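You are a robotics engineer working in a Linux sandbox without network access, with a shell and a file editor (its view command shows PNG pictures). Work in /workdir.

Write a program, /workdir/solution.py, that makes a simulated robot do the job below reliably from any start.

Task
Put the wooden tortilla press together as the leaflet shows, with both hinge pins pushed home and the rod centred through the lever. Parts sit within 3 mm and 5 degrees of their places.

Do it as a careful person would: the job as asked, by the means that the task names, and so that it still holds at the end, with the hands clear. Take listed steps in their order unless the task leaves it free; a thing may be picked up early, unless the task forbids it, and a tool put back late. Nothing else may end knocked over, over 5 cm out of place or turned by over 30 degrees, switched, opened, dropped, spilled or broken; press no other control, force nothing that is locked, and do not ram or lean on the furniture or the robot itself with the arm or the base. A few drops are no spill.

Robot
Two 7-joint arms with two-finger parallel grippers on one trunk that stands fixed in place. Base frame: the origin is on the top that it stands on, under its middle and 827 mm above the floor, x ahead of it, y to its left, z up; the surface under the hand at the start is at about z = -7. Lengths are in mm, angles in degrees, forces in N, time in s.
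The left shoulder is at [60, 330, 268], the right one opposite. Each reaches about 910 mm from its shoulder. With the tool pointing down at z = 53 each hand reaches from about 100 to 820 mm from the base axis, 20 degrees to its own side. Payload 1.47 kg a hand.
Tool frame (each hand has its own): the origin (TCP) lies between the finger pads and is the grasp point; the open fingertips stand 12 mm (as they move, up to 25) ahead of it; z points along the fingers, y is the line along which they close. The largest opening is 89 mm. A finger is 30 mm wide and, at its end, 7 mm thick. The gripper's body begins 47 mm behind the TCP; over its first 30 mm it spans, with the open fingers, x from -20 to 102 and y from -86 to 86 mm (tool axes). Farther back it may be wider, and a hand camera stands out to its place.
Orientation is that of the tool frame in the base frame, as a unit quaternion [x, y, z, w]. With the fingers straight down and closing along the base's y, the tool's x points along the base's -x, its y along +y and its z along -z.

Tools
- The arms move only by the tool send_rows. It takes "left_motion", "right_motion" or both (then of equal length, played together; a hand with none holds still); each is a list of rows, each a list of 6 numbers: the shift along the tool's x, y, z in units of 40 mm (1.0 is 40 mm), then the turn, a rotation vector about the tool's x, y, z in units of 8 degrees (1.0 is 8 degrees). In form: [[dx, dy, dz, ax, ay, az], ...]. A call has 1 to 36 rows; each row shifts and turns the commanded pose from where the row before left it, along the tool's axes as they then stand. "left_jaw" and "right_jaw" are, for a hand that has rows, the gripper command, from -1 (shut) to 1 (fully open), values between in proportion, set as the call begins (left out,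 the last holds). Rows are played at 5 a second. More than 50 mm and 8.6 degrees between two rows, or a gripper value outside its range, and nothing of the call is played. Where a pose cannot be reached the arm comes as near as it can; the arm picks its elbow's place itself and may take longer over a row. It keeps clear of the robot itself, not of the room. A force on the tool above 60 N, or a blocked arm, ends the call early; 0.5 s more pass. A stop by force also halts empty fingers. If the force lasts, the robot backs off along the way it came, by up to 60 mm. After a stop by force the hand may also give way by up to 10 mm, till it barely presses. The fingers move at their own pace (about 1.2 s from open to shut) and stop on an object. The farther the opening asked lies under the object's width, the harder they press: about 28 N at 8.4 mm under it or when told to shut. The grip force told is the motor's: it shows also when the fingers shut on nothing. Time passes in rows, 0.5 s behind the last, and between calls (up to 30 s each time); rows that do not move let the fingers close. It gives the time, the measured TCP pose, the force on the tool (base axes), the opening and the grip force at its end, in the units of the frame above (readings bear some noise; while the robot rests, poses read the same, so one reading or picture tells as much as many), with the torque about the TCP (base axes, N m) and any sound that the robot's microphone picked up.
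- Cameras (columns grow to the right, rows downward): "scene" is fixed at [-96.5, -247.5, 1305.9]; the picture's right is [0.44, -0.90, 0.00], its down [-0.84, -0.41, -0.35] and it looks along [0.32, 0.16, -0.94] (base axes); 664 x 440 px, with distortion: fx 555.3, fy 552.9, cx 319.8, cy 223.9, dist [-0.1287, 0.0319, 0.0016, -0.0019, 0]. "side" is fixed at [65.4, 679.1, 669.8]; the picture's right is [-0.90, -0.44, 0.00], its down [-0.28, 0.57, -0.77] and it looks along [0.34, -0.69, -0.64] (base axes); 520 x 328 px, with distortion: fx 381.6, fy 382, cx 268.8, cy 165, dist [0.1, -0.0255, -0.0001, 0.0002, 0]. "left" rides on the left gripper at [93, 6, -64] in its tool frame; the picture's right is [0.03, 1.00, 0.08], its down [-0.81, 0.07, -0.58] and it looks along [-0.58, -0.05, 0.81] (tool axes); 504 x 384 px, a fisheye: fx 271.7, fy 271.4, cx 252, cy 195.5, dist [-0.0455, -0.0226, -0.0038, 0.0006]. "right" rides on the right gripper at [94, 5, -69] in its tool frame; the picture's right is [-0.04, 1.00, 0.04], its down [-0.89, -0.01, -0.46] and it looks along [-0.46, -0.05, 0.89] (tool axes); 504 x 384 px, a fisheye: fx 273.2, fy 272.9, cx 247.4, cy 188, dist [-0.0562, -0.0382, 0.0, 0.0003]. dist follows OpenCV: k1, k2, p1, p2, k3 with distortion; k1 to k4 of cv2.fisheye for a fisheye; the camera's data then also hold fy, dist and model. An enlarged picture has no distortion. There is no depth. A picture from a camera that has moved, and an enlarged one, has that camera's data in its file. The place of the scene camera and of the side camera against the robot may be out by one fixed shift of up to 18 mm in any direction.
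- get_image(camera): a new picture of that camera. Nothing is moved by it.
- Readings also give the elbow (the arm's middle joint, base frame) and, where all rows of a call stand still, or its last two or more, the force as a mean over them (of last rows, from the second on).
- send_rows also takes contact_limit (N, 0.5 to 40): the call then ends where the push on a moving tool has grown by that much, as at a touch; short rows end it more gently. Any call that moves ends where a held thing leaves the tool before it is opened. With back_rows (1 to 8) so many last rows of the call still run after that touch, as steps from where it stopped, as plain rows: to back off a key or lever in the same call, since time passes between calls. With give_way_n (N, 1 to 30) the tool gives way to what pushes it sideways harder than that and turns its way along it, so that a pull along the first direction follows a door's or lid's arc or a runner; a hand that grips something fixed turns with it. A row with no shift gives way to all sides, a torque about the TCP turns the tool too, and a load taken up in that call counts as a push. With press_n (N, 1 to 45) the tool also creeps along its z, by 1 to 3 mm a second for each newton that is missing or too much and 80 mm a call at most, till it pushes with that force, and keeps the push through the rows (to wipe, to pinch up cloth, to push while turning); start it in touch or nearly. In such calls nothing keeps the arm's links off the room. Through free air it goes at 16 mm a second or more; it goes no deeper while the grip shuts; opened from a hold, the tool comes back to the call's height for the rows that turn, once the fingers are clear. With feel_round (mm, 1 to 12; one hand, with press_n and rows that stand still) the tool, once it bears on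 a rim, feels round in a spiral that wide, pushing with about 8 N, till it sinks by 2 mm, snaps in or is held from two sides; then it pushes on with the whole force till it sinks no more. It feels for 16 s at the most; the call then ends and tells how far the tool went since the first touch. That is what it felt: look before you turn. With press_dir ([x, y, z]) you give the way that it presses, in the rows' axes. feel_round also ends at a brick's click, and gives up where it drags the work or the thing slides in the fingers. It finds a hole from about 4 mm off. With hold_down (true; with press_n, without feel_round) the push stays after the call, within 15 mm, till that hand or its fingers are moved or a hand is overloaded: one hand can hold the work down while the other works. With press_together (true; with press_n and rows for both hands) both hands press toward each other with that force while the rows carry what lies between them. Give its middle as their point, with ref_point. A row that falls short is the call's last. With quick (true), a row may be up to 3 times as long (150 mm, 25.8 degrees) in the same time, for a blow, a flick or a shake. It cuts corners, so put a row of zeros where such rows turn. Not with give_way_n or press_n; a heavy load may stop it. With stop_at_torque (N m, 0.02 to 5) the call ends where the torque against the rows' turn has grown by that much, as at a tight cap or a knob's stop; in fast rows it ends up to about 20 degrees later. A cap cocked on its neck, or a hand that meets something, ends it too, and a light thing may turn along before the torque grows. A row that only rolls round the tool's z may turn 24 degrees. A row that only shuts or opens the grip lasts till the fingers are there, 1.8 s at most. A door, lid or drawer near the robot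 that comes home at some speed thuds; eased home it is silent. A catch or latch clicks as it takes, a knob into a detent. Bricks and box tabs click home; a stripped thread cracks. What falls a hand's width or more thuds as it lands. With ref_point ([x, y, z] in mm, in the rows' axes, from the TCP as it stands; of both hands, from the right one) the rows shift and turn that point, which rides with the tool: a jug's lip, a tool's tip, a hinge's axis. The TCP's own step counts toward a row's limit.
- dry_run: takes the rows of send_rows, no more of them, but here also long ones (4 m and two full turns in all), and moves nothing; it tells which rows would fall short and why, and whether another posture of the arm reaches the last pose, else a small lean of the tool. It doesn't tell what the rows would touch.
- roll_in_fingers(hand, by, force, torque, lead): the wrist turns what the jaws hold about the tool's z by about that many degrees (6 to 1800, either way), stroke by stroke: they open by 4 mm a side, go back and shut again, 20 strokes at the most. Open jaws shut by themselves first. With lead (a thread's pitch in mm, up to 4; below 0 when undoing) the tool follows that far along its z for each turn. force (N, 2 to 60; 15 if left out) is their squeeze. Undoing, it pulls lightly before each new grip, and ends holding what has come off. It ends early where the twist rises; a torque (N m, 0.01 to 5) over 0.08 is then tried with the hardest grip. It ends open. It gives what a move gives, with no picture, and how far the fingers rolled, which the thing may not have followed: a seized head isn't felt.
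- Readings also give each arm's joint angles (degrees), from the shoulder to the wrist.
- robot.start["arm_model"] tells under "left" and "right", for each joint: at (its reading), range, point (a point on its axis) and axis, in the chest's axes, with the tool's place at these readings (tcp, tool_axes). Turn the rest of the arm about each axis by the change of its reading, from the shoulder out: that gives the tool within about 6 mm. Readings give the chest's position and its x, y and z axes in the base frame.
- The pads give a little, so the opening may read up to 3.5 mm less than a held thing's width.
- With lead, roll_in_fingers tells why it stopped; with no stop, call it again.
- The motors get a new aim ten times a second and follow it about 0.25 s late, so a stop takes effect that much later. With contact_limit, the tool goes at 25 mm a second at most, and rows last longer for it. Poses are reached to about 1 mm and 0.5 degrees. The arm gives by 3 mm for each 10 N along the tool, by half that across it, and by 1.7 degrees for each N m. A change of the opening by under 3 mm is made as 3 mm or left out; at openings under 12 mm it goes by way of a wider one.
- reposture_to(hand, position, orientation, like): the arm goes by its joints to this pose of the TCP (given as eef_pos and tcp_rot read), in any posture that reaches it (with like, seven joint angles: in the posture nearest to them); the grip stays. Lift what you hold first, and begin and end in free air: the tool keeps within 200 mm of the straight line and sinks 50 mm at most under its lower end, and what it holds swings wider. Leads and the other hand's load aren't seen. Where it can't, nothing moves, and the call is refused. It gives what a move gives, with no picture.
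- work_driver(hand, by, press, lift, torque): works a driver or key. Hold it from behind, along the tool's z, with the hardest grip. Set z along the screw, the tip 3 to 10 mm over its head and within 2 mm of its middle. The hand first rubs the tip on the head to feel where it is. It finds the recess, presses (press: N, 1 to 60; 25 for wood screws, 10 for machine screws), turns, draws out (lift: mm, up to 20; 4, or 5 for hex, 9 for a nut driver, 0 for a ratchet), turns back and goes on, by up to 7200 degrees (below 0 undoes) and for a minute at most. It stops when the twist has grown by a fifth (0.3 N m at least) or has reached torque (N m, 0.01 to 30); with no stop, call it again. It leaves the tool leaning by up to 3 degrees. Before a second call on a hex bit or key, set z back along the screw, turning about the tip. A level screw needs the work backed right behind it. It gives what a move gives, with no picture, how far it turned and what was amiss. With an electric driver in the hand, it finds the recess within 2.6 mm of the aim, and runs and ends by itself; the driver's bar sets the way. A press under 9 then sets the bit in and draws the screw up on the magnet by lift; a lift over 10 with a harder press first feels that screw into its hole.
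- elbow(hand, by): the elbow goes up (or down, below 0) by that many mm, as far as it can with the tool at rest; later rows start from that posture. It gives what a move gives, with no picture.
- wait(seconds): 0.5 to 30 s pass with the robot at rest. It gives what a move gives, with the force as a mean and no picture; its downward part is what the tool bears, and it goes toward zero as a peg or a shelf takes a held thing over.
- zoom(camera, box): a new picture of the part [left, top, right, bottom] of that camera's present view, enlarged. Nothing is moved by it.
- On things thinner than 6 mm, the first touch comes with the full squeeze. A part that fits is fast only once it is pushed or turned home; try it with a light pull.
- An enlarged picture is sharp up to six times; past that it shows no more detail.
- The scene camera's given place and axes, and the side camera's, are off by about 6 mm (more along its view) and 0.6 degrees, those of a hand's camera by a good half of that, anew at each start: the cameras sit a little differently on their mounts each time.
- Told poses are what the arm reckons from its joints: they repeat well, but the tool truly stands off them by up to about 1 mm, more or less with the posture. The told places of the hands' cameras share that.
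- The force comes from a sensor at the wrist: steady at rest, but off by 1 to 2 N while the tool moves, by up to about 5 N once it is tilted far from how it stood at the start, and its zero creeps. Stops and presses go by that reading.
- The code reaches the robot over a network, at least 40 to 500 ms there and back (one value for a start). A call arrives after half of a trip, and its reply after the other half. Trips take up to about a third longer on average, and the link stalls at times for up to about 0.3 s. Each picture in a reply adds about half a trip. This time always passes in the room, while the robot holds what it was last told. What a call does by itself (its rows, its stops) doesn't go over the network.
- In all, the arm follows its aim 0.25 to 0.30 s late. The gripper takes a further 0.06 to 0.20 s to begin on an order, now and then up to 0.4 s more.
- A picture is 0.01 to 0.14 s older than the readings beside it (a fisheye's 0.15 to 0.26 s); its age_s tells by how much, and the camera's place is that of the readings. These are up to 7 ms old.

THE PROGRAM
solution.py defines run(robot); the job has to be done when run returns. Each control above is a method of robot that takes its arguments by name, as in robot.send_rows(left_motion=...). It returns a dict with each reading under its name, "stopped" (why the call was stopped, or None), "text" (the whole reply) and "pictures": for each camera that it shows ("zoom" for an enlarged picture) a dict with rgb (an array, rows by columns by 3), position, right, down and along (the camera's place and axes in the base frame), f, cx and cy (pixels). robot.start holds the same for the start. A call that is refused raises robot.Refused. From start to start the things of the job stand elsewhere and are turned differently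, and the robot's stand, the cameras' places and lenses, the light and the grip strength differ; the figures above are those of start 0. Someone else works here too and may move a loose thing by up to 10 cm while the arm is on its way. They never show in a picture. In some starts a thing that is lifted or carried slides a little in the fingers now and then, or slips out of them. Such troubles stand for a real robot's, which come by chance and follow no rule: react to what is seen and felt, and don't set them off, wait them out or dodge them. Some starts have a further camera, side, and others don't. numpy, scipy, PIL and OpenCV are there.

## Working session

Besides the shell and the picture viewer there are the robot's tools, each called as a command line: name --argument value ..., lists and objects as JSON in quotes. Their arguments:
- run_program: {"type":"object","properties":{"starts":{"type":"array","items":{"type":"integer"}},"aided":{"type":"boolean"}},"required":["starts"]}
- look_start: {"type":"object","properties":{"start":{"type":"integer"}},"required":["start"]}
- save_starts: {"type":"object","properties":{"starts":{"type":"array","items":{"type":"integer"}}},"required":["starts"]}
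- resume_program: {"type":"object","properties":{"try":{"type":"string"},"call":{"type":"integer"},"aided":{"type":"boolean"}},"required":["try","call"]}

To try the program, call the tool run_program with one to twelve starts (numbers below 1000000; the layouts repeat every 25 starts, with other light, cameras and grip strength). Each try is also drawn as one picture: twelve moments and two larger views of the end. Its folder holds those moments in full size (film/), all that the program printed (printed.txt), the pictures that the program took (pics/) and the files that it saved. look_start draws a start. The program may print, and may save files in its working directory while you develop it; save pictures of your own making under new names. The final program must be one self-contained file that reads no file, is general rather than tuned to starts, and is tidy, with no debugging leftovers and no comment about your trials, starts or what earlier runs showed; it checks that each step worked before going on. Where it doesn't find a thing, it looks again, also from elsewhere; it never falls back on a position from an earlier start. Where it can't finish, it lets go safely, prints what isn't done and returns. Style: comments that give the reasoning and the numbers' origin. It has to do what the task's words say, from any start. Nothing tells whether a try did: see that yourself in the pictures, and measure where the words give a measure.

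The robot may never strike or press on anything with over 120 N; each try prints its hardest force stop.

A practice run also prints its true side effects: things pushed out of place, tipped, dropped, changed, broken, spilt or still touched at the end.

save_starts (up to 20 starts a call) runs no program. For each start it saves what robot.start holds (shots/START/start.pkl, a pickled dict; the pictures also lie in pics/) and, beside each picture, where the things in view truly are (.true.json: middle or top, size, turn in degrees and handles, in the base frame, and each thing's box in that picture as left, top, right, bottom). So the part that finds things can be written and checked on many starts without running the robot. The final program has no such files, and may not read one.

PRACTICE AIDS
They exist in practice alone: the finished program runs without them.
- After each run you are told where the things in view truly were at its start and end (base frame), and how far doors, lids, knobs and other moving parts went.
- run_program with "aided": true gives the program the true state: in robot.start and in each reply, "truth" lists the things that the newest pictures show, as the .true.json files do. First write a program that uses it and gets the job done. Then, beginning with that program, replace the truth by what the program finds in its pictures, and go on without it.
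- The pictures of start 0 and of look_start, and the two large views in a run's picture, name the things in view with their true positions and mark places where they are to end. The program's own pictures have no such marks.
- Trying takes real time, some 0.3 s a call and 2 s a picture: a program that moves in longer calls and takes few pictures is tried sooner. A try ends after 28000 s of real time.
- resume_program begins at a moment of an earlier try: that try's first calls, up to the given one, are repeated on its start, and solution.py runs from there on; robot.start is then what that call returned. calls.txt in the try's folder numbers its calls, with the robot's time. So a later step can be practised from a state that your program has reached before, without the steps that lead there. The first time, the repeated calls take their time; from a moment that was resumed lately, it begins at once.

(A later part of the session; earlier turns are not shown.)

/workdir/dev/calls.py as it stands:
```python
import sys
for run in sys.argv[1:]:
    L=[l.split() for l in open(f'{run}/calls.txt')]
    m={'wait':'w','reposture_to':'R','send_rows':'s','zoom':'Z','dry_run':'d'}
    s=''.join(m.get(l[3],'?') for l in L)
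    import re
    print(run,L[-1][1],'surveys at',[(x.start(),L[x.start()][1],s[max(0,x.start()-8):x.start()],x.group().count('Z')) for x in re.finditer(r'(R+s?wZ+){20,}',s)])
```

View /workdir/runs/055_start223/film.png

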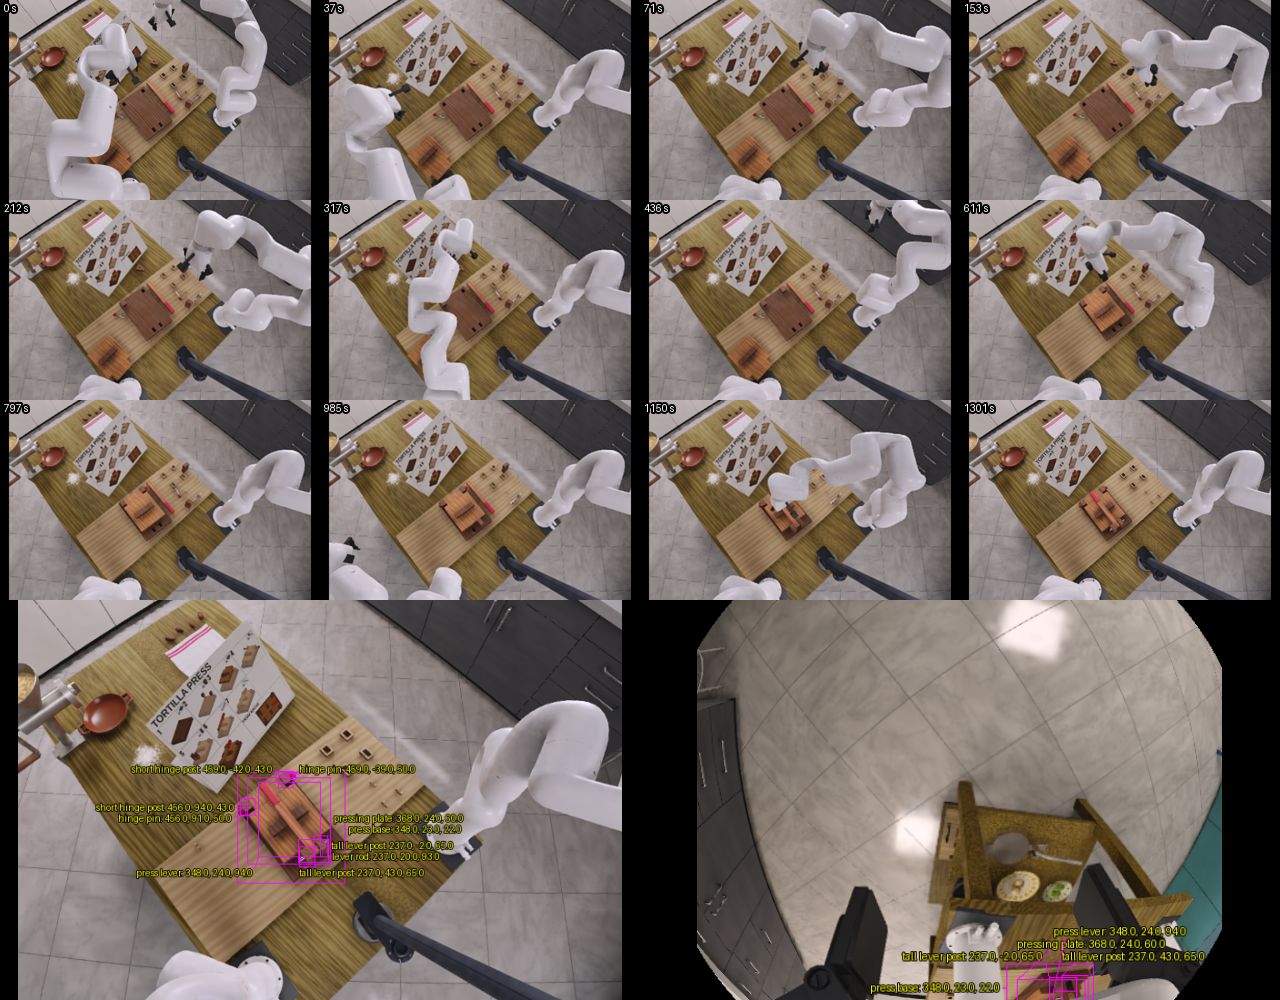

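```bash
cd /workdir && sed -n 2233,2268p solution.py; sed -n 1171,1176p solution.py; sed -n 1215,1221p solution.py; sed -n 2028,2045p solution.py; grep -n "except Lost\|except Trouble" -A10 solution.py | sed -n 1,70p; cat runs/054_start22*/printed.txt runs/055_*/printed.txt | head
```

```text
    def take(self, move):
        bench, hand, part, grasp = self.bench, move.hand, move.part, move.grasp
        views = self.confirm(move)
        pick = part.T @ grasp.T
        hand.jaws(move.opening)
        self.go_above([pick], part.at(inv(grasp.T)))
        above = hand.aim
        over = extent(part.solids())[1] + 12 - extent(placed(pick, finger_boxes(move.opening)))[0]
        hand.lower(backed(pick, over))
        hand.rest()
        last = hand.views(carry(pick, (0, 0, 15)), 55)
        self.refit(part, views + last, 1.0)
        if Evidence(part.shape, part.T, last, 5, bench.things([part])).score(0.9)[0] < FOUND / 2:
            raise Lost(f"the {part.kind} has been moved")
        pick = part.T @ grasp.T
        hand.refused.append(above)  # a grasp that fails from here on is not tried again
        hand.glide(backed(pick, over - 7))
        hand.lower(pick)
        hand.jaws(0)
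        if not -4 < hand.width - grasp.width < 2:
            hand.jaws(move.opening)
            raise Lost(f"the fingers missed the {part.kind}")
        hand.refused.pop()
        # The pads centre the part between them; in their plane it stays where it was.
        hand.load = part.at(nudge(offset(hand.T, pick) * [1, 0, 1, 0, 1, 0]) @ inv(grasp.T))
        hand.load_width, self.held = hand.width, part
        bench.loose.remove(part)

    def let_go(self):
        hand, part = self.hand, self.held
        part.T = upright(part.kind, hand.T @ hand.load.T)
        hand.load, self.unseen = None, part
        self.bench.loose.append(part)
        hand.jaws(hand.width + 10)
        hand.glide(backed(hand.aim, 35))
        self.rise(hand)
    def lower(self, goal):
        """Go down gently, since something may have been moved into the way."""
        self.glide(goal, 25, contact_limit=6)
        if gap(self.T, goal)[0] > 3:
            raise Lost("the hand met something")

    def jaws(self, width):
        if abs(width - self.width) > 1:
            self.send(np.zeros((1, 6)), width)

    def rest(self):
        self.obey(self.robot.wait(seconds=0.5))

    def lift(self):
        """Lift the load. Where there is room it goes aslant: away from the table's edge, lest it
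        fall over that, and from the arms' columns, lest it brush them."""
        bench, hand = self.bench, self.hand
        beside = clearance(hand.solids(hand.aim, hand.width, hand.load), bench.trunk, 25)
        away = bench.inward(hand.aim[:3, 3]) + 3 * (25 - beside) * X
        things = np.concatenate([thing.solids() for thing in bench.things()])
        for slant in (away, 0.4 * away) if np.linalg.norm(away) > 20 else ():
            ends = [raised(hand.aim, 8), pose(at=slant) @ bench.aloft(hand, hand.aim, hand.load)]
            swept = np.concatenate([hand.solids(T, hand.width, hand.load) for T in np.linspace(*ends, 16)])
            if clearance(swept, things, 5) > 4 and clearance(swept, bench.trunk, 5) > min(4, beside - 1) \
                    and hand.reaches(ends):
                hand.glide(ends[0])
                hand.glide(ends[1])
                break
        self.rise(hand)

    def park(self, hand):
2504:            except Trouble as trouble:
2505-                self.setbacks[due] += 1
2506-                self.lost |= isinstance(trouble, Lost)
2507-                self.suspect = self.setbacks[due] % 3 == 0
2508-                if self.setbacks[due] > MOST_SETBACKS:
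2509-                    raise
2510-        raise Trouble(f"the {due} does not get to its place")
2511-
2512-    def withdraw(self):
2513-        """Leave with empty hands, clear of the work. A load for which no place can be
2514-        planned is lowered where it is, till it bears."""
```

run_program --starts '[222]'

```text
start 222: the program ran to its end; ended at 2378 s after 1478 calls; force stops 0; side effects: none; picture: runs/056_start222/film.png
truly, at the start (base frame, mm): press base middle [389.0, -37.0, 16.0], turned -98.0 degrees; short hinge post middle [552.0, -147.0, 15.0], turned -27.0 degrees; tall lever post middle [224.0, -43.0, 36.0], turned -145.0 degrees; hinge pin middle [558.0, 136.0, 9.0], turned -138.0 degrees; short hinge post middle [394.0, -395.0, 25.0], turned 82.0 degrees; tall lever post middle [234.0, -196.0, 46.0], turned 33.0 degrees; hinge pin middle [141.0, -334.0, 0.0], turned 113.0 degrees; pressing plate middle [344.0, 206.0, 24.0], turned 20.0 degrees; press lever middle [372.0, -195.0, 13.0], turned -113.0 degrees; lever rod middle [240.0, -280.0, 15.0], turned 82.0 degrees; tortilla press board middle [398.0, -39.0, 5.0], turned -98.0 degrees; tortilla press leaflet middle [705.0, 12.0, 125.0], turned -92.0 degrees
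truly, at the end (base frame, mm): press base middle [389.0, -38.0, 16.0], turned -98.0 degrees; short hinge post middle [501.0, 12.0, 36.0], turned -98.0 degrees; tall lever post middle [224.0, -43.0, 36.0], turned -145.0 degrees; hinge pin middle [500.0, 9.0, 43.0], turned 83.0 degrees; short hinge post middle [483.0, -116.0, 36.0], turned 82.0 degrees; tall lever post middle [234.0, -196.0, 46.0], turned 33.0 degrees; hinge pin middle [141.0, -334.0, 0.0], turned 113.0 degrees; pressing plate middle [406.0, -40.0, 52.0], turned -98.0 degrees; press lever middle [371.0, -195.0, 13.0], turned -113.0 degrees; lever rod middle [240.0, -280.0, 15.0], turned 82.0 degrees
Gave up: no hand can bring a pin to its place
Not done: hinge pins pushed home; tall posts in the close-set mortises; lever between the tall posts; rod centred through the lever
```

View /workdir/runs/056_start222/film.png

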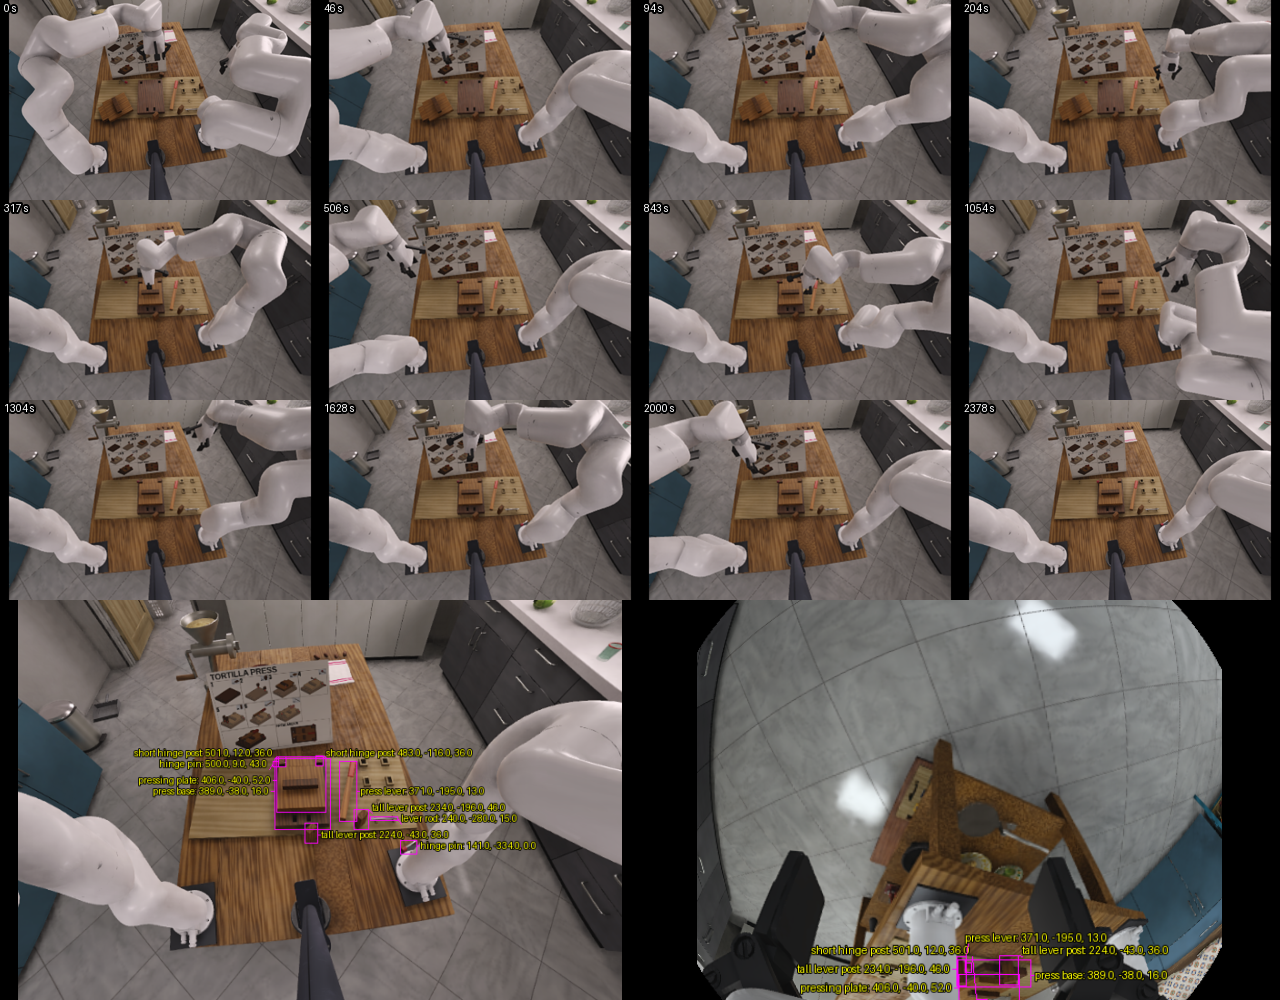

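```bash
cd /workdir && md5sum solution.py && nproc && for r in runs/053_* runs/054_* runs/055_* runs/056_*; do echo $r $(stat -c '%y' $r/solution.py | cut -c12-19) $(stat -c '%y' $r/film.png | cut -c12-19); done; python dev/calls.py runs/056_*; ls runs | grep -E "start(22|47|72|97|122|147|172|197|247|272)$"; ls shots | awk '$1%25==22' | tr '\n' ' '; ls shots | wc -l
```

```text
fc3a01dc6df9cb302eb5f9e5a8383f4e  solution.py
2
runs/053_start211 18:17:10 00:00:00
runs/053_start236 18:17:10 00:00:00
runs/053_start261 18:17:10 00:00:00
runs/054_start217 21:40:48 00:00:00
runs/054_start218 21:40:50 00:00:00
runs/054_start219 21:41:15 00:00:00
runs/054_start220 21:40:58 00:00:00
runs/054_start221 21:40:58 00:00:00
runs/055_start223 22:23:52 00:00:00
runs/055_start224 22:23:10 00:00:00
runs/055_start225 22:23:52 00:00:00
runs/055_start226 22:23:11 00:00:00
runs/055_start227 22:23:10 00:00:00
runs/055_start286 22:23:11 00:00:00
runs/056_start222 05:25:40 00:00:00
runs/056_start222 2378.3 surveys at [(2, '5.3', 'ww', 32), (289, '486.5', 'swZRwZww', 24), (367, '607.3', 'RwZRwZww', 24), (445, '725.1', 'RwZRwZww', 28), (534, '886.5', 'RwZRwZww', 24), (612, '1003.9', 'RwZRwZww', 24), (689, '1120.4', 'RwZRwZww', 52), (854, '1394.4', 'RwZRwZww', 48), (1007, '1631.7', 'RwZRwZww', 48), (1160, '1868.8', 'RwZRwZww', 52), (1325, '2144.7', 'RwZRwZww', 48)]
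038_start22
039_start122
039_start147
041_start147
041_start197
044_start172
172 197 22 222 247 297 44
```

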